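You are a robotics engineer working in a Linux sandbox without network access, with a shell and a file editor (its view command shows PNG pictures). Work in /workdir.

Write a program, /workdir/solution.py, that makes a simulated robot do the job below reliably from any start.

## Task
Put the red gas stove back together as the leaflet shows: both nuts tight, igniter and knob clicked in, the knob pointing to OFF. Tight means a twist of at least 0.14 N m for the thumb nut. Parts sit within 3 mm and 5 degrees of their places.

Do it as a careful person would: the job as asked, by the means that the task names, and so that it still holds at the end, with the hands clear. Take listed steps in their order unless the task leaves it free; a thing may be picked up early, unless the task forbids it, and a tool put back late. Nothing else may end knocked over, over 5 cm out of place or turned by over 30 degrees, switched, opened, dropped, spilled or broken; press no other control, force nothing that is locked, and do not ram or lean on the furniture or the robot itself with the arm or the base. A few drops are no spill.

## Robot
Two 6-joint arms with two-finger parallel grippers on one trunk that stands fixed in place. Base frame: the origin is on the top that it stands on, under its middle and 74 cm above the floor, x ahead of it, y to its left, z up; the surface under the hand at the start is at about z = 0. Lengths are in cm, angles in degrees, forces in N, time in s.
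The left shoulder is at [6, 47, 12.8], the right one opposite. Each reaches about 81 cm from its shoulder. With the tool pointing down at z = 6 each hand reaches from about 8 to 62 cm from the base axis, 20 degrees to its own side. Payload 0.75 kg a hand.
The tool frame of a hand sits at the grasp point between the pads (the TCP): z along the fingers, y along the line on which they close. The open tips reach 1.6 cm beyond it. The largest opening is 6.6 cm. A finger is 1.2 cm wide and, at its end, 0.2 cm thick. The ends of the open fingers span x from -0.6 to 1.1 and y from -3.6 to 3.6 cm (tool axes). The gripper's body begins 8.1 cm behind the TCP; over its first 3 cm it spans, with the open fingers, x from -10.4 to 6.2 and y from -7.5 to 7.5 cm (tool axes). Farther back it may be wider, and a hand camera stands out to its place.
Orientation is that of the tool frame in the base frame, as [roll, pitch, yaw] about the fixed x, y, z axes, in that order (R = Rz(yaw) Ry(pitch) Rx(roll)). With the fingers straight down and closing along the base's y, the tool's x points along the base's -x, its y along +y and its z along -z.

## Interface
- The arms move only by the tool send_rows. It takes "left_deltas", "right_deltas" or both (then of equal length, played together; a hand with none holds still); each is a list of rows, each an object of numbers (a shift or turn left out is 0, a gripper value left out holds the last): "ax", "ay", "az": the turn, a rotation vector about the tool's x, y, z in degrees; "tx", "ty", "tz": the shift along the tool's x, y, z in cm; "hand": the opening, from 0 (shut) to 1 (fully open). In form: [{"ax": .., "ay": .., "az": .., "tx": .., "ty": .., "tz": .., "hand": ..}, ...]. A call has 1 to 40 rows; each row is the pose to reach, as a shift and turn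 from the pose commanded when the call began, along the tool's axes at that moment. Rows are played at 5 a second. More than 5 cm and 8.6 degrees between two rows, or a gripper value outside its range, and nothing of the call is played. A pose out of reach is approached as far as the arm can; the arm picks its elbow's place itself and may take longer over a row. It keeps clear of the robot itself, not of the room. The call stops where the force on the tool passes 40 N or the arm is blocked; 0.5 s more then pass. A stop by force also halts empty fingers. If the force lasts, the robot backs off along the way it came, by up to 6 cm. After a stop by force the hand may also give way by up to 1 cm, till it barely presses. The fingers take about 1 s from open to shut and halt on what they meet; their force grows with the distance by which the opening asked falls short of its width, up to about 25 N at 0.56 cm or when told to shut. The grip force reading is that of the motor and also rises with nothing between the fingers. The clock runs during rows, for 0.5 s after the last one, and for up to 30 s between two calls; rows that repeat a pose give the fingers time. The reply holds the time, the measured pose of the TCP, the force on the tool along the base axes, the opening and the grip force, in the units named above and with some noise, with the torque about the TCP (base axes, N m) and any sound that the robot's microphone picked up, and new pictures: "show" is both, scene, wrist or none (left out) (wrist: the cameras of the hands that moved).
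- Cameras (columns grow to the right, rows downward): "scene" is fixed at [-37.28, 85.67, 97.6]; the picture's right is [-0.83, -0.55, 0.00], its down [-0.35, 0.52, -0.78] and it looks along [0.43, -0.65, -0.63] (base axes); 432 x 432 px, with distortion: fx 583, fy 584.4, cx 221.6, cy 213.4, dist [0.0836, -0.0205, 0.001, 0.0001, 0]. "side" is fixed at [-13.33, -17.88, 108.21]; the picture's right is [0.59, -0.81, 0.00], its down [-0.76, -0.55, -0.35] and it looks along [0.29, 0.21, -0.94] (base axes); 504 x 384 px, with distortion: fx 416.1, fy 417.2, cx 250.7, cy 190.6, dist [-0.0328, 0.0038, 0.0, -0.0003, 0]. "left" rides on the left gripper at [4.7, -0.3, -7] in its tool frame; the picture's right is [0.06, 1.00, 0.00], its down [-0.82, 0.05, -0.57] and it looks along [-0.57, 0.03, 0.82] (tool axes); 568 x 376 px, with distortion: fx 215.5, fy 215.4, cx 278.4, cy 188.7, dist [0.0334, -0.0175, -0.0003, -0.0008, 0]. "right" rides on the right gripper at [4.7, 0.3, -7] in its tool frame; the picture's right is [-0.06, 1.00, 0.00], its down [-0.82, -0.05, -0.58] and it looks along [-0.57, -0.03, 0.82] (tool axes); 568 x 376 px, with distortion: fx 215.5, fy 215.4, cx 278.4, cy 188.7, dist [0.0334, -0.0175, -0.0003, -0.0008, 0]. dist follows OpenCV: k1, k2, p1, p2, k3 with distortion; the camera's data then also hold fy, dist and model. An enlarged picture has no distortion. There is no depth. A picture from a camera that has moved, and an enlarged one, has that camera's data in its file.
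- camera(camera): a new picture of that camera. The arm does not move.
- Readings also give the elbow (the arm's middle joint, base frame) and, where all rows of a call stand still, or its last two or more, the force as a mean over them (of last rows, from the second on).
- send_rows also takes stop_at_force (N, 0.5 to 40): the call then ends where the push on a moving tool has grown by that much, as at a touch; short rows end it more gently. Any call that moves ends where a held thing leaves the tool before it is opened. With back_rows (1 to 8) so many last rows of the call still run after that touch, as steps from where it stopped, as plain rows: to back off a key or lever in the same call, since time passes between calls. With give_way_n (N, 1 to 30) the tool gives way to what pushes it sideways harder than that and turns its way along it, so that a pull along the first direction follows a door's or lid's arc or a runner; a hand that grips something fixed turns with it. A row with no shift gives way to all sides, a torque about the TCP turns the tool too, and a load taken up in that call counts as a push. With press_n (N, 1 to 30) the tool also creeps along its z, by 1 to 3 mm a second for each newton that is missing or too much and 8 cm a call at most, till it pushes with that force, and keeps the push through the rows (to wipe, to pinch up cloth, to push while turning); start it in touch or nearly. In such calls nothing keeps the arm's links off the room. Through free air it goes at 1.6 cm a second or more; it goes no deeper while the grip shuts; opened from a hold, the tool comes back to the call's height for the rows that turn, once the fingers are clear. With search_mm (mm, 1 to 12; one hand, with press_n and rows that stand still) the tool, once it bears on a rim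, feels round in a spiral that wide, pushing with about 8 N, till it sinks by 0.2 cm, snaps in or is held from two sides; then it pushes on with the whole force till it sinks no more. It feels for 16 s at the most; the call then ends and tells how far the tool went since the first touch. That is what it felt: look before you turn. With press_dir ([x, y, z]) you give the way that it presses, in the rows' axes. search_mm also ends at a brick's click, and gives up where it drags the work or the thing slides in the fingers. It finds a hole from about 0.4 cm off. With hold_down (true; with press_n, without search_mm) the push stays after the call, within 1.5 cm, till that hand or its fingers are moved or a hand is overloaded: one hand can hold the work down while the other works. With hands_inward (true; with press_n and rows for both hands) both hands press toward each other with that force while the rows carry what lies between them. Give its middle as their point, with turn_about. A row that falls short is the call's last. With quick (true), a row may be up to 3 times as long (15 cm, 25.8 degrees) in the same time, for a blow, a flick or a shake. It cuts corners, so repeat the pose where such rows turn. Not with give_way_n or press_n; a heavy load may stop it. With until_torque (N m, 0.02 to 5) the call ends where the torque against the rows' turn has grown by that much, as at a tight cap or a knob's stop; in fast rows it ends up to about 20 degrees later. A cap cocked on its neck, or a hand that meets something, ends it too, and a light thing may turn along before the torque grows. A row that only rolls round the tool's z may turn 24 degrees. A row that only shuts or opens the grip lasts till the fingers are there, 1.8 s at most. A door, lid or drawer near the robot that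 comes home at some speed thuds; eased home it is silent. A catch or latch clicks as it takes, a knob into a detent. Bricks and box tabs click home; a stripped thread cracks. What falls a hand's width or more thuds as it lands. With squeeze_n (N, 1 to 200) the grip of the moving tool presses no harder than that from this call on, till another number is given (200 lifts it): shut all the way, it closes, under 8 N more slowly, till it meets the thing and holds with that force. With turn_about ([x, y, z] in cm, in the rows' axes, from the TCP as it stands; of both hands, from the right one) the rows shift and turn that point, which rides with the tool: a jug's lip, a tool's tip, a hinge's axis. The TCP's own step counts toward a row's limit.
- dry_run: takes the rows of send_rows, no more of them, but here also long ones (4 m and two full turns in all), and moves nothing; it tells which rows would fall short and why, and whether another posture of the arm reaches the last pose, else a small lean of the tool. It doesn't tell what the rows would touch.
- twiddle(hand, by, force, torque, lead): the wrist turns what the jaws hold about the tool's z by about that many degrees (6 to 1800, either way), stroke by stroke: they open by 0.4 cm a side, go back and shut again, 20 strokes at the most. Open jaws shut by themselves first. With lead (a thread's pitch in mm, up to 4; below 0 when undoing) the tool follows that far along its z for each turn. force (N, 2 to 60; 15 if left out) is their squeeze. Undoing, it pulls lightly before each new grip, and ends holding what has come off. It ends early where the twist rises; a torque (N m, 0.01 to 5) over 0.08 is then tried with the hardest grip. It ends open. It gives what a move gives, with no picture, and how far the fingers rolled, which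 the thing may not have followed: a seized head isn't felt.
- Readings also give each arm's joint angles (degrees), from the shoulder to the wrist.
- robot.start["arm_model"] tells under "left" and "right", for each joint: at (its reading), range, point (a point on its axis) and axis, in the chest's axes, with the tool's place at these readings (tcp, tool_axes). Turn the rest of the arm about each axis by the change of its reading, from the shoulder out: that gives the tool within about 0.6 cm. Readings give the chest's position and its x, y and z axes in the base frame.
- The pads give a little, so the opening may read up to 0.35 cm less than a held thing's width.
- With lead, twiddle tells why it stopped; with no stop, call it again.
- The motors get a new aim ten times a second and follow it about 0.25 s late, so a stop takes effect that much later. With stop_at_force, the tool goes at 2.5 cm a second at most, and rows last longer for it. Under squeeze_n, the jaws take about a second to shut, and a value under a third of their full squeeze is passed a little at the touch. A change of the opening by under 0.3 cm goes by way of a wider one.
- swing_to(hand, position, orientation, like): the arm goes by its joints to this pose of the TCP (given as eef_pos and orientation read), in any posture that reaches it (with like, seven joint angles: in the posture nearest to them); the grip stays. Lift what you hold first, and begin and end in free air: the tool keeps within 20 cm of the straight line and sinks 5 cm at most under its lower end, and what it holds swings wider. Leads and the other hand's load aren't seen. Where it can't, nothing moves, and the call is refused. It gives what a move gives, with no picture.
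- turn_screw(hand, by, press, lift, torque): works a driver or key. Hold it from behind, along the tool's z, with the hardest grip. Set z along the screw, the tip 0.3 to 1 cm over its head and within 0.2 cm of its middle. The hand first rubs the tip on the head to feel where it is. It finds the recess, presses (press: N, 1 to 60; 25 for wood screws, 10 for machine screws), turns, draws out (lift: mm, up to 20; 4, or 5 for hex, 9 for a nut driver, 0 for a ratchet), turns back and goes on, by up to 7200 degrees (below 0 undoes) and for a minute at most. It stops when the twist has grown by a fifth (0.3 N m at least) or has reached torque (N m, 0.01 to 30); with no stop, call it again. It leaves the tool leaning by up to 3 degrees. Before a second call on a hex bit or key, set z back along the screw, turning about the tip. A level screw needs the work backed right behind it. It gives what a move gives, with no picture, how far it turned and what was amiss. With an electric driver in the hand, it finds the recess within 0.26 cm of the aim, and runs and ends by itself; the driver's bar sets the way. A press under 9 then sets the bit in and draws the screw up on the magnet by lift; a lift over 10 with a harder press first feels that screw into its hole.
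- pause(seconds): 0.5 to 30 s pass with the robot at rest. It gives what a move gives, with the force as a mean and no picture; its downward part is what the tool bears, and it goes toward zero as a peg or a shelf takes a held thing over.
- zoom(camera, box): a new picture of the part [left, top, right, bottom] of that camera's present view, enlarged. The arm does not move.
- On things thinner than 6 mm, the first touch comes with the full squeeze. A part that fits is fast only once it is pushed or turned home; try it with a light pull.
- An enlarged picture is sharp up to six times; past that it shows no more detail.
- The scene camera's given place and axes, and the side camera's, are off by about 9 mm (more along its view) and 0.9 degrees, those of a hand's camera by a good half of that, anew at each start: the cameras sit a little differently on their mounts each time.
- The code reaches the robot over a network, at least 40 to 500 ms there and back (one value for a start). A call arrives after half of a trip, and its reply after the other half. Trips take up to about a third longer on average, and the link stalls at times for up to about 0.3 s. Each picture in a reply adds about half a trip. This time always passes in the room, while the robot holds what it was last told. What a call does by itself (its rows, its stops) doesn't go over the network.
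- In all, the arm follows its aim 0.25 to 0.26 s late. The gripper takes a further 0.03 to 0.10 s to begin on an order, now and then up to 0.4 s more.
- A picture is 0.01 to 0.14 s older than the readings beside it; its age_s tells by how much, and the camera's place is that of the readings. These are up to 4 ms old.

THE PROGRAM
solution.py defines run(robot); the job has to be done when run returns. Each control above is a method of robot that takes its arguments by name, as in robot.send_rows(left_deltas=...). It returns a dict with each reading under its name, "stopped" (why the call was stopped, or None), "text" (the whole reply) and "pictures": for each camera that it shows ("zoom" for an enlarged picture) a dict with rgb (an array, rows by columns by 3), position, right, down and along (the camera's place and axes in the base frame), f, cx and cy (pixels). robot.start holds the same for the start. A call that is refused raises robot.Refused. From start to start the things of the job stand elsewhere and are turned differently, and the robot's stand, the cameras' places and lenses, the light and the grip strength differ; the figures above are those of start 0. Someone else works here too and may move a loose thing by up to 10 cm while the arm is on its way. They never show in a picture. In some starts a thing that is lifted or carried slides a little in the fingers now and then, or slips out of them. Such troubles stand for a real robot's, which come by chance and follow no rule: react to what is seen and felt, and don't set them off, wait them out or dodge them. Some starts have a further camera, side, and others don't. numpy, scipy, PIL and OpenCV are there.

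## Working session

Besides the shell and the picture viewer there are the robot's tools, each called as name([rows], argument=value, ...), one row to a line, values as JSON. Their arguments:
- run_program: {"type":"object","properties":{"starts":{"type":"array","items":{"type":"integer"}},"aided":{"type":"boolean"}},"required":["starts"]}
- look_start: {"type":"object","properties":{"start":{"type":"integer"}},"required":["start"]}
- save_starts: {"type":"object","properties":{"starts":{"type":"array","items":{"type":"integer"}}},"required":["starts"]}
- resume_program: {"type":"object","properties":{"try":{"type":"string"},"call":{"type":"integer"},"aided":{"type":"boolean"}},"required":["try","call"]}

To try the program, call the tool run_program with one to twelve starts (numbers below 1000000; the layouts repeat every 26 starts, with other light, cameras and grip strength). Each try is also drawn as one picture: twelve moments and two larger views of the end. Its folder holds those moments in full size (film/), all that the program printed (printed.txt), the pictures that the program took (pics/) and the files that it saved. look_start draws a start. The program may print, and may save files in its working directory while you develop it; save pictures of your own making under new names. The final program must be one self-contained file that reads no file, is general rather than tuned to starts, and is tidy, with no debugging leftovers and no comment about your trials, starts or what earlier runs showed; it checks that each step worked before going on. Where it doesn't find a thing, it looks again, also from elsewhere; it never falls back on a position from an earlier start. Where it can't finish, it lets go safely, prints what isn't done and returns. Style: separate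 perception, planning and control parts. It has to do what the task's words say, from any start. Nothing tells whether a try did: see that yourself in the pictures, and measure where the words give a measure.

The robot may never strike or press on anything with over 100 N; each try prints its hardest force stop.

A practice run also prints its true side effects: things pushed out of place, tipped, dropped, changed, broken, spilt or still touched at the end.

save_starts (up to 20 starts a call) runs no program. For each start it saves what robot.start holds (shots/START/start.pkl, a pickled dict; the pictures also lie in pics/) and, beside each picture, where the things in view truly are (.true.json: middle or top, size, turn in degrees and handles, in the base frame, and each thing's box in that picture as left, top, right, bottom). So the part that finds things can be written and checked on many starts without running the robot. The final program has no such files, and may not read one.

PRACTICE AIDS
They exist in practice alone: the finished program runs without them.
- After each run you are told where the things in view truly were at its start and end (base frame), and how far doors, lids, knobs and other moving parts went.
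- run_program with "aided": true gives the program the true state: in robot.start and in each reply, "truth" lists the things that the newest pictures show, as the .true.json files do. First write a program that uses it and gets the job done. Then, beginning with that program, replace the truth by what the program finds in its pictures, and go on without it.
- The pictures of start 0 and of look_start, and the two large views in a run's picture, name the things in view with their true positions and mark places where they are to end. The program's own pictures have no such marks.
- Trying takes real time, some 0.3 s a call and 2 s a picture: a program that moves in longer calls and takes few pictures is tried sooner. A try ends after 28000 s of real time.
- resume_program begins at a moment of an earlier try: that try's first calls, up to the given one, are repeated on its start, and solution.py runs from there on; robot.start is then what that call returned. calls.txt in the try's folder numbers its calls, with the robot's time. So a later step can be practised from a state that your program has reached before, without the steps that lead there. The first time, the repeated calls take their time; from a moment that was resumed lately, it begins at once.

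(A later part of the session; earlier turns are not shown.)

run_program(starts=[387,246,247,250,252,260], aided=true)

```text
start 387: the program ran to its end; ended at 392 s after 132 calls; force stops 0; side effects: none; picture: runs/031_start387/film.png
truly, at the start (base frame, cm): red stove case middle [36.6, 11.8, 4.3], turned -91.0 degrees; burner body middle [30.0, 53.7, 2.4], turned -157.0 degrees; drip plate middle [48.8, 42.7, 1.0], turned 74.0 degrees; flame ring middle [28.5, 34.4, 0.9], turned -91.0 degrees; burner cap middle [15.9, -0.7, 0.8], turned 161.0 degrees; pan prong middle [44.6, -8.8, 3.4], turned 177.0 degrees; pan prong middle [44.4, -12.8, 3.4], turned 177.0 degrees; pan prong middle [44.2, -16.8, 3.4], turned 177.0 degrees; pan prong middle [44.0, -20.8, 3.4], turned 177.0 degrees; igniter middle [27.1, -20.8, 3.6], turned -102.0 degrees; stove knob middle [14.2, -11.0, 1.4], turned -27.0 degrees; thumb nut middle [47.1, -33.2, 0.8], turned 52.0 degrees; thumb nut middle [24.0, -29.5, 0.8], turned 133.0 degrees; parts board middle [28.4, -14.9, 1.0], turned -102.0 degrees; prong rack middle [43.3, -14.7, 1.2], turned -93.0 degrees; leaflet middle [61.4, 7.6, 13.3], turned -86.0 degrees
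truly, at the end (base frame, cm): red stove case middle [36.6, 11.8, 4.3], turned -91.0 degrees; burner body middle [30.0, 53.7, 2.4], turned -157.0 degrees; drip plate middle [48.8, 42.7, 1.0], turned 74.0 degrees; flame ring middle [28.5, 34.4, 0.9], turned -91.0 degrees; burner cap middle [15.9, -0.7, 0.8], turned 161.0 degrees; pan prong middle [44.6, -8.8, 3.4], turned 177.0 degrees; pan prong middle [44.4, -12.8, 3.4], turned 177.0 degrees; pan prong middle [44.2, -16.8, 3.4], turned 177.0 degrees; pan prong middle [44.0, -20.8, 3.4], turned 177.0 degrees; igniter middle [36.6, 12.5, 5.7], turned 27.0 degrees; stove knob middle [14.2, -11.0, 1.4], turned -27.0 degrees; thumb nut middle [47.1, -33.2, 0.8], turned 52.0 degrees; thumb nut middle [24.0, -29.5, 0.8], turned 133.0 degrees; parts board middle [27.9, -15.6, 1.0], turned -105.0 degrees
Trying again: INJECTED.
Trying again: INJECTED.
Trying again: the igniter has turned too far in the hand.
The stove is put together.

start 246: the program ran to its end; ended at 311 s after 100 calls; force stops 0; side effects: none; picture: runs/031_start246/film.png
truly, at the start (base frame, cm): red stove case middle [38.9, -7.3, 4.3], turned -95.0 degrees; burner body middle [18.9, 14.4, 2.4], turned 4.0 degrees; drip plate middle [41.7, 26.5, 1.0], turned -89.0 degrees; flame ring middle [24.4, 40.5, 0.9], turned -171.0 degrees; burner cap middle [12.5, -5.9, 0.8], turned -12.0 degrees; pan prong middle [46.0, -27.0, 3.4], turned -173.0 degrees; pan prong middle [46.5, -31.0, 3.4], turned -173.0 degrees; pan prong middle [47.0, -35.0, 3.4], turned -173.0 degrees; pan prong middle [47.4, -38.9, 3.4], turned -173.0 degrees; igniter middle [30.2, -45.0, 3.6], turned -90.0 degrees; stove knob middle [22.2, -19.6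, 1.4], turned -143.0 degrees; thumb nut middle [12.7, -22.5, 0.8], turned 127.0 degrees; thumb nut middle [29.6, -31.2, 1.4], turned -149.0 degrees; parts board middle [30.3, -39.0, 1.0], turned -90.0 degrees; prong rack middle [45.7, -33.1, 1.2], turned -83.0 degrees
truly, at the end (base frame, cm): red stove case middle [38.9, -7.3, 4.3], turned -95.0 degrees; burner body middle [18.9, 14.4, 2.4], turned 4.0 degrees; drip plate middle [41.7, 26.5, 1.0], turned -89.0 degrees; flame ring middle [24.4, 40.5, 0.9], turned -171.0 degrees; burner cap middle [12.5, -5.9, 0.8], turned -12.0 degrees; pan prong middle [46.0, -27.0, 3.4], turned -173.0 degrees; pan prong middle [46.5, -31.0, 3.4], turned -173.0 degrees; pan prong middle [47.0, -35.0, 3.4], turned -173.0 degrees; pan prong middle [47.4, -38.9, 3.4], turned -173.0 degrees; igniter middle [38.9, -6.6, 5.7], turned -66.0 degrees; stove knob middle [22.2, -19.6, 1.4], turned -143.0 degrees; thumb nut middle [12.7, -22.5, 0.8], turned 127.0 degrees; thumb nut middle [29.8, -31.2, 1.4], turned -148.0 degrees; parts board middle [30.6, -39.0, 1.0], turned -89.0 degrees; prong rack middle [45.7, -33.1, 1.2], turned -83.0 degrees
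Trying again: INJECTED.
Trying again: INJECTED.
The stove is put together.

start 247: the program ran to its end; ended at 290 s after 94 calls; force stops 0; side effects: none; picture: runs/031_start247/film.png
truly, at the start (base frame, cm): red stove case middle [32.2, 5.1, 4.3], turned -89.0 degrees; burner body middle [4.1, 20.3, 2.4], turned -176.0 degrees; drip plate middle [41.9, 34.5, 1.0], turned 54.0 degrees; flame ring middle [23.3, 39.1, 0.9], turned -28.0 degrees; burner cap middle [3.4, -23.1, 0.8], turned -131.0 degrees; pan prong middle [43.5, -20.5, 3.4], turned 178.0 degrees; pan prong middle [43.3, -24.5, 3.4], turned 178.0 degrees; pan prong middle [43.2, -28.5, 3.4], turned 178.0 degrees; pan prong middle [43.0, -32.5, 3.4], turned 178.0 degrees; igniter middle [33.1, -40.7, 3.6], turned -95.0 degrees; stove knob middle [23.9, -29.2, 1.4], turned -85.0 degrees; thumb nut middle [19.3, -14.4, 0.8], turned -118.0 degrees; thumb nut middle [14.5, -22.5, 0.8], turned 1.0 degrees; leaflet middle [60.9, -3.8, 13.3], turned -89.0 degrees; parts board middle [33.6, -34.7, 1.0], turned -95.0 degrees; prong rack middle [42.2, -26.5, 1.2], turned -92.0 degrees
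truly, at the end (base frame, cm): red stove case middle [32.2, 5.0, 4.3], turned -89.0 degrees; burner body middle [4.1, 20.3, 2.4], turned -176.0 degrees; drip plate middle [41.9, 34.5, 1.0], turned 54.0 degrees; flame ring middle [23.3, 39.1, 0.9], turned -28.0 degrees; burner cap middle [3.4, -23.1, 0.8], turned -131.0 degrees; pan prong middle [43.5, -20.5, 3.4], turned 178.0 degrees; pan prong middle [43.3, -24.5, 3.4], turned 178.0 degrees; pan prong middle [43.2, -28.5, 3.4], turned 178.0 degrees; pan prong middle [43.0, -32.5, 3.4], turned 178.0 degrees; igniter middle [32.2, 5.7, 5.7], turned -163.0 degrees; stove knob middle [23.9, -29.2, 1.4], turned -85.0 degrees; thumb nut middle [19.3, -14.4, 0.8], turned -118.0 degrees; thumb nut middle [14.5, -22.5, 0.8], turned 1.0 degrees; parts board middle [34.4, -34.7, 1.0], turned -95.0 degrees; prong rack middle [42.2, -26.5, 1.2], turned -92.0 degrees
Trying again: INJECTED.
Trying again: INJECTED.
The stove is put together.

start 250: the program ran to its end; ended at 480 s after 182 calls; force stops 0; side effects: none; picture: runs/031_start250/film.png
truly, at the start (base frame, cm): red stove case middle [34.9, 11.2, 4.3], turned -86.0 degrees; burner body middle [18.9, 36.0, 2.4], turned 179.0 degrees; drip plate middle [41.7, 38.9, 1.0], turned -90.0 degrees; flame ring middle [43.0, 56.3, 0.9], turned -110.0 degrees; burner cap middle [9.5, -4.7, 0.8], turned 156.0 degrees; pan prong middle [43.2, -16.8, 3.4], turned -177.0 degrees; pan prong middle [43.3, -20.8, 3.4], turned -177.0 degrees; pan prong middle [43.5, -24.8, 3.4], turned -177.0 degrees; pan prong middle [43.7, -28.8, 3.4], turned -177.0 degrees; igniter middle [20.1, -23.5, 3.6], turned -110.0 degrees; stove knob middle [12.1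, 4.8, 1.4], turned -96.0 degrees; thumb nut middle [48.8, -7.8, 0.8], turned -80.0 degrees; thumb nut middle [60.6, -16.5, 0.8], turned 80.0 degrees; parts board middle [22.2, -17.9, 1.0], turned -110.0 degrees; prong rack middle [42.4, -22.8, 1.2], turned -87.0 degrees; leaflet middle [62.9, 10.0, 13.3], turned -90.0 degrees
truly, at the end (base frame, cm): red stove case middle [34.9, 11.2, 4.3], turned -86.0 degrees; burner body middle [18.9, 36.0, 2.4], turned 179.0 degrees; drip plate middle [41.7, 38.9, 1.0], turned -90.0 degrees; flame ring middle [43.0, 56.3, 0.9], turned -110.0 degrees; burner cap middle [9.5, -4.7, 0.8], turned 156.0 degrees; pan prong middle [43.2, -16.8, 3.4], turned -177.0 degrees; pan prong middle [43.3, -20.8, 3.4], turned -177.0 degrees; pan prong middle [43.5, -24.8, 3.4], turned -177.0 degrees; pan prong middle [43.7, -28.8, 3.4], turned -177.0 degrees; igniter middle [34.8, 11.9, 5.7], turned -116.0 degrees; stove knob middle [12.1, 4.8, 1.4], turned -96.0 degrees; thumb nut middle [48.8, -7.8, 0.8], turned -80.0 degrees; thumb nut middle [60.6, -16.5, 0.8], turned 80.0 degrees; prong rack middle [42.4, -22.8, 1.2], turned -87.0 degrees
Trying again: INJECTED.
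Trying again: INJECTED.
The stove is put together.

start 252: the program ran to its end; ended at 489 s after 228 calls; force stops 0; side effects: none; picture: runs/031_start252/film.png
truly, at the start (base frame, cm): red stove case middle [29.9, -1.2, 4.3], turned -91.0 degrees; burner body middle [15.9, 33.3, 2.4], turned -80.0 degrees; drip plate middle [36.7, 25.3, 1.0], turned -93.0 degrees; flame ring middle [19.2, 21.6, 0.9], turned 19.0 degrees; burner cap middle [7.8, -15.3, 0.8], turned -21.0 degrees; pan prong middle [41.2, -28.2, 3.4], turned -167.0 degrees; pan prong middle [42.1, -32.1, 3.4], turned -167.0 degrees; pan prong middle [43.0, -36.0, 3.4], turned -167.0 degrees; pan prong middle [43.9, -39.9, 3.4], turned -167.0 degrees; igniter middle [26.5, -37.7, 3.6], turned -87.0 degrees; stove knob middle [20.3, -45.1, 1.4], turned -58.0 degrees; thumb nut middle [50.6, -29.2, 0.8], turned 67.0 degrees; thumb nut middle [27.4, -46.1, 0.8], turned -126.0 degrees; prong rack middle [41.6, -34.2, 1.2], turned -77.0 degrees; parts board middle [26.2, -31.7, 1.0], turned -87.0 degrees
truly, at the end (base frame, cm): red stove case middle [30.0, -1.2, 4.3], turned -91.0 degrees; burner body middle [15.9, 33.3, 2.4], turned -80.0 degrees; drip plate middle [36.7, 25.3, 1.0], turned -93.0 degrees; flame ring middle [19.2, 21.6, 0.9], turned 19.0 degrees; burner cap middle [7.8, -15.3, 0.8], turned -21.0 degrees; pan prong middle [41.7, -28.1, 3.4], turned -169.0 degrees; pan prong middle [42.5, -32.0, 3.4], turned -169.0 degrees; pan prong middle [43.2, -35.9, 3.4], turned -169.0 degrees; pan prong middle [44.0, -39.9, 3.4], turned -169.0 degrees; igniter middle [30.0, -0.5, 5.7], turned -57.0 degrees; stove knob middle [20.3, -45.1, 1.4], turned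 -58.0 degrees; thumb nut middle [50.6, -29.2, 0.8], turned 67.0 degrees; thumb nut middle [27.4, -46.1, 0.8], turned -126.0 degrees; prong rack middle [41.9, -34.2, 1.2], turned -79.0 degrees; parts board middle [34.7, -28.0, 1.0], turned -83.0 degrees
Trying again: INJECTED.
Trying again: INJECTED.
Trying again: the igniter does not go into its place.
The stove is put together.

start 260: the program ran to its end; ended at 260 s after 90 calls; force stops 0; side effects: none; picture: runs/031_start260/film.png
truly, at the start (base frame, cm): red stove case middle [22.0, -0.4, 4.3], turned 176.0 degrees; burner body middle [11.7, 21.5, 2.4], turned 101.0 degrees; drip plate middle [34.3, 23.7, 1.0], turned 83.0 degrees; flame ring middle [17.6, 37.9, 0.9], turned -160.0 degrees; burner cap middle [37.5, -43.3, 0.8], turned 95.0 degrees; pan prong middle [36.4, -24.3, 3.4], turned -180.0 degrees; pan prong middle [36.4, -28.3, 3.4], turned -180.0 degrees; pan prong middle [36.4, -32.3, 3.4], turned -180.0 degrees; pan prong middle [36.4, -36.3, 3.4], turned -180.0 degrees; igniter middle [25.3, -30.9, 3.6], turned -91.0 degrees; stove knob middle [18.5, -21.3, 1.4], turned 19.0 degrees; thumb nut middle [22.4, -38.0, 0.8], turned 147.0 degrees; thumb nut middle [5.1, -19.1, 0.8], turned -2.0 degrees; prong rack middle [35.4, -30.3, 1.2], turned -90.0 degrees; parts board middle [25.4, -24.9, 1.0], turned -91.0 degrees; leaflet middle [57.6, 0.4, 13.3], turned -90.0 degrees
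truly, at the end (base frame, cm): red stove case middle [22.0, -0.4, 4.3], turned 176.0 degrees; burner body middle [11.7, 21.5, 2.4], turned 101.0 degrees; drip plate middle [34.3, 23.7, 1.0], turned 83.0 degrees; flame ring middle [17.6, 37.9, 0.9], turned -160.0 degrees; burner cap middle [37.5, -43.3, 0.8], turned 95.0 degrees; pan prong middle [36.4, -24.3, 3.4], turned -180.0 degrees; pan prong middle [36.4, -28.3, 3.4], turned -180.0 degrees; pan prong middle [36.4, -32.3, 3.4], turned -180.0 degrees; pan prong middle [36.4, -36.3, 3.4], turned -180.0 degrees; igniter middle [22.7, -0.5, 5.7], turned -93.0 degrees; stove knob middle [18.5, -21.3, 1.4], turned 19.0 degrees; thumb nut middle [22.4, -38.0, 0.8], turned 147.0 degrees; thumb nut middle [5.1, -19.1, 0.8], turned -2.0 degrees; prong rack middle [35.4, -30.3, 1.2], turned -90.0 degrees; parts board middle [25.6, -24.9, 1.0], turned -91.0 degrees
Trying again: INJECTED.
Trying again: INJECTED.
The stove is put together.
```

```bash
cd /workdir; for s in 387 252 250; do echo == $s; sed -n '/reach_for igniter/,$p' runs/031_start$s/dev.txt | grep -v "  move\|fit [0-9]* \(board\|stove\)\|settle\|reach_for True" | cut -c1-5,12-150 | head -75; done
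```

```text
== 387
  33 reach_for igniter right lean 32 cost 8.1 to stove
  34   fit 2 igniter  0.83/47 [-0.01 -0.00 -0.00|-0.1 -0.0 -0.0] z 0.80
  37   fit 3 igniter  0.57/203 [0.01 0.03 -0.01|0.1 -0.1 0.0] z 0.79
  39   lift igniter width 1.06
  42   fit 5 igniter  0.64/205 [0.00 -0.03 0.02|-0.2 -0.1 -0.0] z 7.06
  42   held igniter True [-0.00 0.01 -0.03|-0.2 -0.1 -0.1]
  42 TROUBLE Trouble INJECTED 
  42 empty_hand igniter TRUE [ 3.9 -0.1  9.7] foot 7.0 yaw 150 tilt 0 (mine [ 3.9 -0.1  9.8] y-45 t0)
  45   fit 7 igniter  0.56/199 [-0.02 -0.03 -0.02|-0.4 0.2 0.0] z 4.54
  45   held igniter True [0.00 0.00 0.02|-0.0 0.4 -0.0]
  45 TROUBLE Trouble INJECTED 
  45 empty_hand igniter TRUE [37.5 -9.   7.3] foot 4.5 yaw -11 tilt 0 (mine [37.5 -8.7  7.3] y154 t0)
  46 put igniter right to board
  48   fit 9 igniter  0.55/195 [0.00 -0.03 -0.03|-0.4 -0.1 -0.0] z 4.52
  48   held igniter True [-0.00 -0.00 0.03|0.1 0.4 0.0]
  50   fit 11 igniter  0.66/206 [-0.00 0.06 0.04|0.8 0.1 0.0] z 2.27
  50   held igniter True [-0.00 -0.00 -0.05|-0.0 -0.9 -0.0]
  54   land [-0.00 0.00 -0.04]
  55   sink [0.02 0.02 0.04][2.2, 3.5, 0.4]
  55   put latched=False lean 32
  60   fit 15 igniter x2 0.64/305 [-0.01 0.05 0.08|0.1 -0.2 0.0] z 0.88
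  60   misfit igniter 0.07 0.3
  60   release igniter True [0.00 0.00 0.00|-0.0 -0.0 -165.2] TRUE [37.3 -8.8  3.6] foot 0.8 yaw 19 tilt 0 (mine [37.4 -8.5  3.5] y-176 t0)
  60   empty_hand True
  60 reach_for igniter right lean 32 cost 7.6 to stove
  61   fit 17 igniter  0.69/70 [0.02 0.01 -0.01|0.0 -0.0 -0.0] z 0.79
  65   fit 18 igniter  0.71/167 [0.03 -0.01 0.03|-0.0 -0.0 0.0] z 0.82
  67   lift igniter width 1.06
  67 put igniter right to stove
  69   fit 20 igniter  0.78/121 [0.01 -0.00 0.04|-0.2 0.2 -0.0] z 6.23
  69   held igniter True [-0.03 -0.00 -0.02|0.1 0.3 -0.1]
  71   fit 22 igniter  0.72/138 [-0.02 0.00 0.01|0.3 -0.2 -0.0] z 4.32
  71   held igniter True [0.02 0.01 -0.03|-0.1 -0.3 0.1]
  78   land [0.09 0.08 0.27]
  80   sink [0.16 0.20 1.03][-7.4, -17.3, 2.0]
  81   !! right stopped in row 3 (right hand): it sank and bears again, or is held from two sides; the commanded pose is now the measured one th
  81 TROUBLE Trouble stopped in row 3 (right hand): it sank and bears again, or is held from two sides 
  83   press 5 z 3.00 
  84   press 10 z 3.01 
  85   press 14 z 2.92 
  86   press 20 z 2.14 
  89   fit 24 igniter  0.25/146 [-0.13 -0.09 0.07|-0.3 0.9 0.0] z 3.86
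  89   fit 25 igniter  0.40/165 [0.25 0.03 0.54|6.7 -13.9 -0.0] z 4.33
  89   fit 26 igniter  0.38/166 [0.21 -0.02 0.66|7.4 -15.9 -0.0] z 4.44
  89   held igniter True [0.08 -0.05 -0.62|1.0 -15.4 -0.6]
  90 TROUBLE Trouble the igniter has turned too far in the hand 
  90 empty_hand igniter TRUE [ 4.  -0.1  8.6] foot 5.9 yaw -17 tilt 35 (mine [ 4.3 -0.6  8.5] y120 t15)
  91 put igniter right to board
  93   fit 28 igniter  0.33/147 [-0.07 0.04 0.03|0.9 0.4 0.0] z 4.60
  93   fit 29 igniter  0.61/129 [0.87 1.12 0.34|16.3 -13.0 -0.0] z 4.92
  93   held igniter True [-0.83 0.07 -0.10|-1.2 -20.8 -0.0]
  95   fit 31 igniter  0.50/177 [-0.05 0.10 -0.06|0.7 0.9 0.0] z 4.71
  95   held igniter True [-0.05 0.07 0.06|-1.2 0.1 -0.1]
  97   fit 33 igniter  0.50/201 [0.00 0.01 -0.09|-0.3 0.4 -0.0] z 2.31
  97   held igniter True [-0.03 0.00 0.08|-0.1 0.5 -0.0]
 103   land [0.16 0.06 0.27]
 105   sink [0.39 0.43 0.95][-1.1, -0.2, 0.6]
 106   press 5 z 1.27 
 106   put latched=False lean 3
 111   fit 37 igniter x2 0.60/340 [-0.02 -0.02 0.10|0.0 -0.0 0.0] z 0.90
 111   misfit igniter 0.09 0.1
 111   release igniter True [0.00 0.00 0.00|0.0 0.0 149.6] TRUE [38.3 -9.8  3.6] foot 0.8 yaw -16 tilt 0 (mine [38.1 -9.9  3.7] y135 t0)
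 111   empty_hand True
 111 reach_for igniter right lean 32 cost 8.2 to stove
 112   fit 39 igniter  0.78/49 [-0.01 -0.01 -0.00|-0.1 -0.0 -0.0] z 0.80
 114   fit 40 igniter  0.63/217 [-0.03 -0.03 0.02|-0.0 -0.0 0.0] z 0.82
 116   lift igniter width 1.05
 116 put igniter right to stove
 118   fit 42 igniter  0.65/215 [-0.02 -0.03 0.01|0.0 0.2 -0.0] z 5.76
 118   held igniter True [-0.03 0.01 -0.02|0.1 -0.1 0.1]
 120   fit 44 igniter  0.68/215 [-0.00 -0.00 0.00|-0.0 -0.0 0.0] z 4.11
 120   held igniter True [0.00 -0.00 -0.00|-0.0 -0.0 -0.0]
 125   land [0.06 0.03 0.21]
 127   !! right None heard: snap w 1.05 at [35.4 12.5  6.2]
 127   sink [0.02 -0.07 0.03]heard: snap[-1.4, -0.3, 0.6]
== 252
  33 reach_for igniter right lean 0 cost 0.3 to stove
  34   fit 2 igniter  0.63/62 [0.02 -0.01 -0.00|-0.0 -0.0 -0.0] z 0.80
  36   fit 3 igniter  0.63/233 [0.01 0.03 0.06|0.1 -0.3 0.0] z 0.86
  38   lift igniter width 1.09
  40   fit 5 igniter  0.56/184 [-0.02 0.02 0.03|0.5 -0.1 -0.0] z 6.42
  40   held igniter True [0.01 0.02 -0.03|-0.2 -0.5 -0.0]
  40 TROUBLE Trouble INJECTED 
  40 empty_hand igniter TRUE [4.  0.2 9.1] foot 6.4 yaw 45 tilt 0 (mine [4.  0.1 9.1] y150 t0)
  43   fit 7 igniter  0.48/182 [-0.02 -0.01 0.05|-0.0 -0.2 -0.0] z 4.37
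  43   fit 8 igniter  0.48/189 [-0.03 -0.01 0.10|0.1 -0.5 -0.0] z 4.42
  43   fit 9 igniter  0.48/189 [-0.03 -0.01 0.09|0.1 -0.4 -0.0] z 4.41
  43   held igniter True [0.03 0.00 -0.05|0.1 -0.2 0.0]
  43 TROUBLE Trouble INJECTED 
  43 empty_hand igniter TRUE [41.4 -2.9  7. ] foot 4.2 yaw 4 tilt 0 (mine [41.4 -2.5  7.1] y109 t0)
  44 put igniter right to board
  46   fit 11 igniter  0.56/189 [-0.00 -0.01 0.03|0.1 -0.1 -0.0] z 4.32
  46   held igniter True [0.02 -0.00 -0.03|0.1 -0.2 0.0]
  48   fit 13 igniter  0.48/200 [-0.00 0.00 0.01|0.0 -0.0 0.0] z 2.27
  48   fit 14 igniter  0.49/200 [-0.01 -0.00 0.02|0.1 -0.1 0.0] z 2.28
  48   fit 15 igniter  0.50/194 [-0.01 0.01 0.00|0.1 0.0 0.0] z 2.26
  48   held igniter True [0.00 0.00 -0.01|-0.0 -0.0 -0.0]
  50   land [0.29 0.19 0.45]
  52   sink [0.66 0.48 1.08][-2.2, 0.2, 10.9]
  53   press 5 z 1.80 
  56   fit 17 igniter  0.37/205 [-0.14 -0.15 0.04|-2.9 2.6 -0.0] z 2.33
  56   fit 18 igniter  0.55/205 [-0.25 -0.28 0.17|-6.6 5.9 -0.0] z 2.46
  56   held igniter True [0.03 -0.00 -0.14|-0.1 8.8 -0.0]
  59   land [0.28 0.11 0.47]
  61   sink [0.79 0.40 1.16][-2.6, -1.6, 9.7]
  62   press 5 z 1.90 
  65   fit 20 igniter  0.47/185 [-0.13 -0.15 0.07|-2.6 2.2 -0.0] z 2.33
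  65   fit 21 igniter  0.60/183 [-0.19 -0.21 0.08|-5.0 4.6 -0.0] z 2.34
  65   held igniter True [0.03 -0.00 -0.06|-0.2 6.8 0.0]
  70   land [0.22 0.08 0.42]
  72   sink [1.04 0.47 1.19][-4.9, -2.3, 8.2]
  73   press 5 z 1.96 
  76   fit 23 igniter  0.51/171 [-0.02 -0.04 0.04|-0.3 -0.2 -0.0] z 2.46
  76   held igniter True [0.02 0.00 -0.05|0.3 0.1 -0.1]
  80   land [0.19 0.07 0.47]
  82   sink [0.83 0.42 1.20][-1.6, 1.0, 11.8]
  83   press 5 z 1.97 
  86   fit 25 igniter  0.55/175 [-0.09 -0.09 0.07|-1.7 1.7 -0.0] z 2.39
  86   held igniter True [0.03 0.00 -0.07|-0.1 2.4 0.0]
  89   land [0.34 0.12 0.51]
  91   sink [1.19 0.45 1.28][-2.8, -1.0, 10.4]
  92   press 5 z 2.03 
  95   fit 27 igniter  0.50/168 [0.00 -0.00 -0.01|-0.3 0.2 -0.0] z 2.25
  95   held igniter True [-0.01 -0.00 0.02|0.0 0.4 -0.0]
  99   land [0.27 0.07 0.45]
 101   sink [1.08 0.38 1.21][-4.1, -1.6, 8.4]
 102   press 5 z 2.01 
 105   fit 29 igniter  0.61/165 [-0.01 -0.01 -0.01|-0.4 0.4 -0.0] z 2.45
 105   held igniter True [-0.00 -0.00 0.01|-0.0 0.6 0.0]
 109   land [0.32 0.05 0.44]
 111   sink [1.07 0.32 1.21][-0.9, -0.6, 11.3]
 112   press 5 z 1.99 
 115   fit 31 igniter  0.61/160 [0.00 -0.00 -0.01|-0.2 0.0 -0.0] z 2.43
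 115   held igniter True [-0.00 0.00 0.01|0.1 0.2 -0.0]
 119   land [0.20 0.05 0.45]
 121   sink [0.93 0.36 1.17][-0.7, 0.6, 9.5]
 122   press 5 z 1.98 
 125   fit 33 igniter  0.57/168 [-0.00 0.00 -0.01|-0.2 0.2 -0.0] z 2.22
 125   held igniter True [-0.01 0.00 0.01|-0.0 0.2 0.0]
 129   land [0.24 0.05 0.42]
 131   sink [1.04 0.35 1.19][0.5, 0.7, 9.7]
 132   press 5 z 1.99 
 133 TROUBLE Trouble the igniter does not go into its place 
 133 empty_hand igniter TRUE [39.3  2.6  4.9] foot 2.1 yaw 36 tilt 1 (mine [39.3  2.9  5. ] y140 t2)
 134 put igniter right to board
 136   fit 35 igniter  0.63/151 [0.01 -0.01 0.00|-0.2 -0.4 0.0] z 4.20
 136   held igniter True [0.00 -0.00 -0.00|0.3 -0.3 -0.1]
 138   fit 37 igniter  0.58/155 [0.01 0.00 -0.01|0.0 0.1 0.0] z 2.36
 138   held igniter True [-0.01 -0.00 0.01|-0.1 0.1 0.0]
 140   land [-0.05 -0.02 -0.09]
 143   sink [0.58 0.24 0.08][1.1, 0.9, 5.1]
== 250
  42 reach_for igniter right lean 24 cost 3.4 to stove
  45   fit 2 igniter  0.66/77 [0.00 0.01 -0.02|0.0 -0.0 -0.0] z 0.78
  47   fit 3 igniter  0.69/182 [-0.01 0.00 0.07|0.1 0.0 0.0] z 0.85
  49   lift igniter width 1.05
  50   fit 5 igniter  0.63/89 [0.01 0.02 -0.01|-0.1 -0.1 -0.0] z 7.52
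  50   held igniter True [-0.02 0.00 0.01|0.1 0.0 -0.0]
  50 TROUBLE Trouble INJECTED 
  50 empty_hand igniter TRUE [ 4.   0.1 10.3] foot 7.5 yaw -30 tilt 1 (mine [ 3.9  0.2 10.3] y150 t1)
  53   fit 7 igniter  0.63/132 [-0.01 -0.01 0.00|0.0 -0.1 0.0] z 4.35
  53   held igniter True [0.01 0.00 -0.01|0.0 -0.1 -0.0]
  53 TROUBLE Trouble INJECTED 
  53 empty_hand igniter TRUE [ 38.2 -17.3   7.1] foot 4.4 yaw -54 tilt 0 (mine [ 38.1 -17.3   7.2] y125 t0)
  54 put igniter right to board
  56   fit 9 igniter  0.50/133 [-0.01 -0.04 0.04|0.6 -0.3 0.0] z 4.31
  56   held igniter True [0.04 0.00 -0.06|0.0 -0.7 -0.0]
  58   fit 11 igniter  0.49/153 [-0.01 0.00 0.01|0.4 -0.1 0.0] z 2.16
  58   fit 12 igniter  0.50/147 [-0.01 -0.01 -0.04|-1.8 0.8 -0.0] z 2.11
  58   fit 13 igniter  0.49/153 [-0.01 0.00 0.02|0.6 -0.2 0.0] z 2.17
  58   held igniter True [0.01 0.00 -0.02|-0.1 -0.4 0.0]
  60   land [0.17 0.28 0.38]
  62   sink [0.85 1.15 1.16][0.3, 0.1, 7.6]
  63   press 5 z 1.91 
  66   fit 15 igniter  0.48/163 [0.01 0.04 0.01|0.8 -0.1 -0.0] z 2.33
  66   fit 16 igniter  0.49/162 [0.01 0.04 0.01|0.7 -0.1 -0.0] z 2.33
  66   fit 17 igniter  0.49/158 [0.01 0.04 -0.01|-0.0 0.2 -0.0] z 2.31
  66   held igniter True [-0.01 0.00 -0.01|-0.1 -0.8 0.1]
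  72   land [0.14 0.16 0.39]
  74   sink [0.74 0.97 1.14][0.2, 0.4, 11.2]
  75   press 5 z 1.92 
  78   fit 19 igniter  0.47/165 [-0.01 -0.03 0.01|-0.4 0.1 -0.0] z 2.31
  78   fit 20 igniter  0.47/160 [-0.01 -0.03 0.00|-0.7 0.2 -0.0] z 2.30
  78   fit 21 igniter  0.47/160 [-0.01 -0.03 0.00|-0.7 0.2 -0.0] z 2.30
  78   held igniter True [0.01 0.00 -0.01|0.0 0.4 -0.0]
  83   land [0.09 0.26 0.38]
  85   sink [0.74 1.16 1.15][1.0, -0.2, 10.0]
  86   press 5 z 1.93 
  89   fit 23 igniter  0.46/165 [-0.00 -0.01 0.00|-0.2 0.1 0.0] z 2.27
  89   fit 24 igniter  0.50/163 [-0.00 -0.01 -0.00|-0.4 0.2 0.0] z 2.26
  89   fit 25 igniter  0.47/165 [-0.00 -0.01 0.00|-0.2 0.1 0.0] z 2.27
  89   held igniter True [-0.00 -0.00 -0.00|-0.0 0.2 0.0]
  92   land [0.08 0.24 0.36]
  94   sink [0.71 1.11 1.14][0.5, -0.9, 7.4]
  95   press 5 z 1.92 
  98   fit 27 igniter  0.48/163 [-0.00 -0.01 0.00|-0.3 0.1 0.0] z 2.26
  98   fit 28 igniter  0.49/163 [-0.00 -0.01 0.00|-0.3 0.1 0.0] z 2.26
  98   fit 29 igniter  0.49/163 [-0.00 -0.01 -0.00|-0.4 0.1 0.0] z 2.25
  98   held igniter True [0.00 -0.00 -0.00|0.0 0.3 -0.0]
 105   land [0.01 0.02 -0.15]
 108   sink [0.31 0.58 0.08][-1.5, 0.2, 0.5]
 111   fit 31 igniter  0.49/154 [0.00 0.00 0.00|0.0 -0.1 -0.0] z 2.26
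 111   fit 32 igniter  0.52/147 [-0.01 -0.02 -0.06|-2.4 1.0 -0.0] z 2.20
 111   fit 33 igniter  0.50/153 [0.00 0.00 0.00|0.0 -0.1 -0.0] z 2.26
 111   held igniter True [-0.00 0.00 -0.00|0.1 -0.0 -0.0]
 117   land [0.11 0.17 0.40]
 119   sink [0.71 0.92 1.20][-0.7, -1.2, 5.5]
 120   press 5 z 1.94 
 123   fit 35 igniter  0.49/162 [0.00 0.01 0.00|0.3 -0.0 0.0] z 2.29
 123   fit 36 igniter  0.51/162 [0.00 0.01 0.01|0.4 -0.1 0.0] z 2.30
 123   fit 37 igniter  0.51/162 [0.00 0.01 0.01|0.4 -0.1 0.0] z 2.30
 123   held igniter True [-0.00 -0.00 -0.01|-0.1 -0.3 0.0]
 126   land [0.14 0.19 0.40]
 128   sink [0.65 0.86 1.18][-1.2, -0.5, 5.4]
 129   press 5 z 1.92 
 132   fit 39 igniter  0.49/158 [0.00 -0.00 -0.00|-0.2 0.0 -0.0] z 2.32
 132   fit 40 igniter  0.49/158 [0.00 -0.00 0.00|-0.1 -0.0 -0.0] z 2.32
 132   fit 41 igniter  0.49/158 [0.00 -0.00 -0.00|-0.2 0.0 -0.0] z 2.32
 132   held igniter True [-0.00 0.00 0.00|0.1 0.2 -0.0]
 135   land [0.13 0.12 0.42]
 137   sink [0.52 0.64 1.18][-1.9, -1.2, 6.6]
 138   press 5 z 1.93 
 141   fit 43 igniter  0.49/161 [-0.00 -0.00 -0.00|-0.1 0.1 -0.0] z 2.37
 141   fit 44 igniter  0.50/161 [-0.00 -0.00 -0.01|-0.2 0.1 -0.0] z 2.36
 141   fit 45 igniter  0.50/161 [-0.00 -0.00 -0.00|-0.2 0.1 -0.0] z 2.36
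 141   held igniter True [-0.00 -0.00 0.00|-0.0 0.1 0.0]
 148   land [-0.00 -0.04 -0.02]
```

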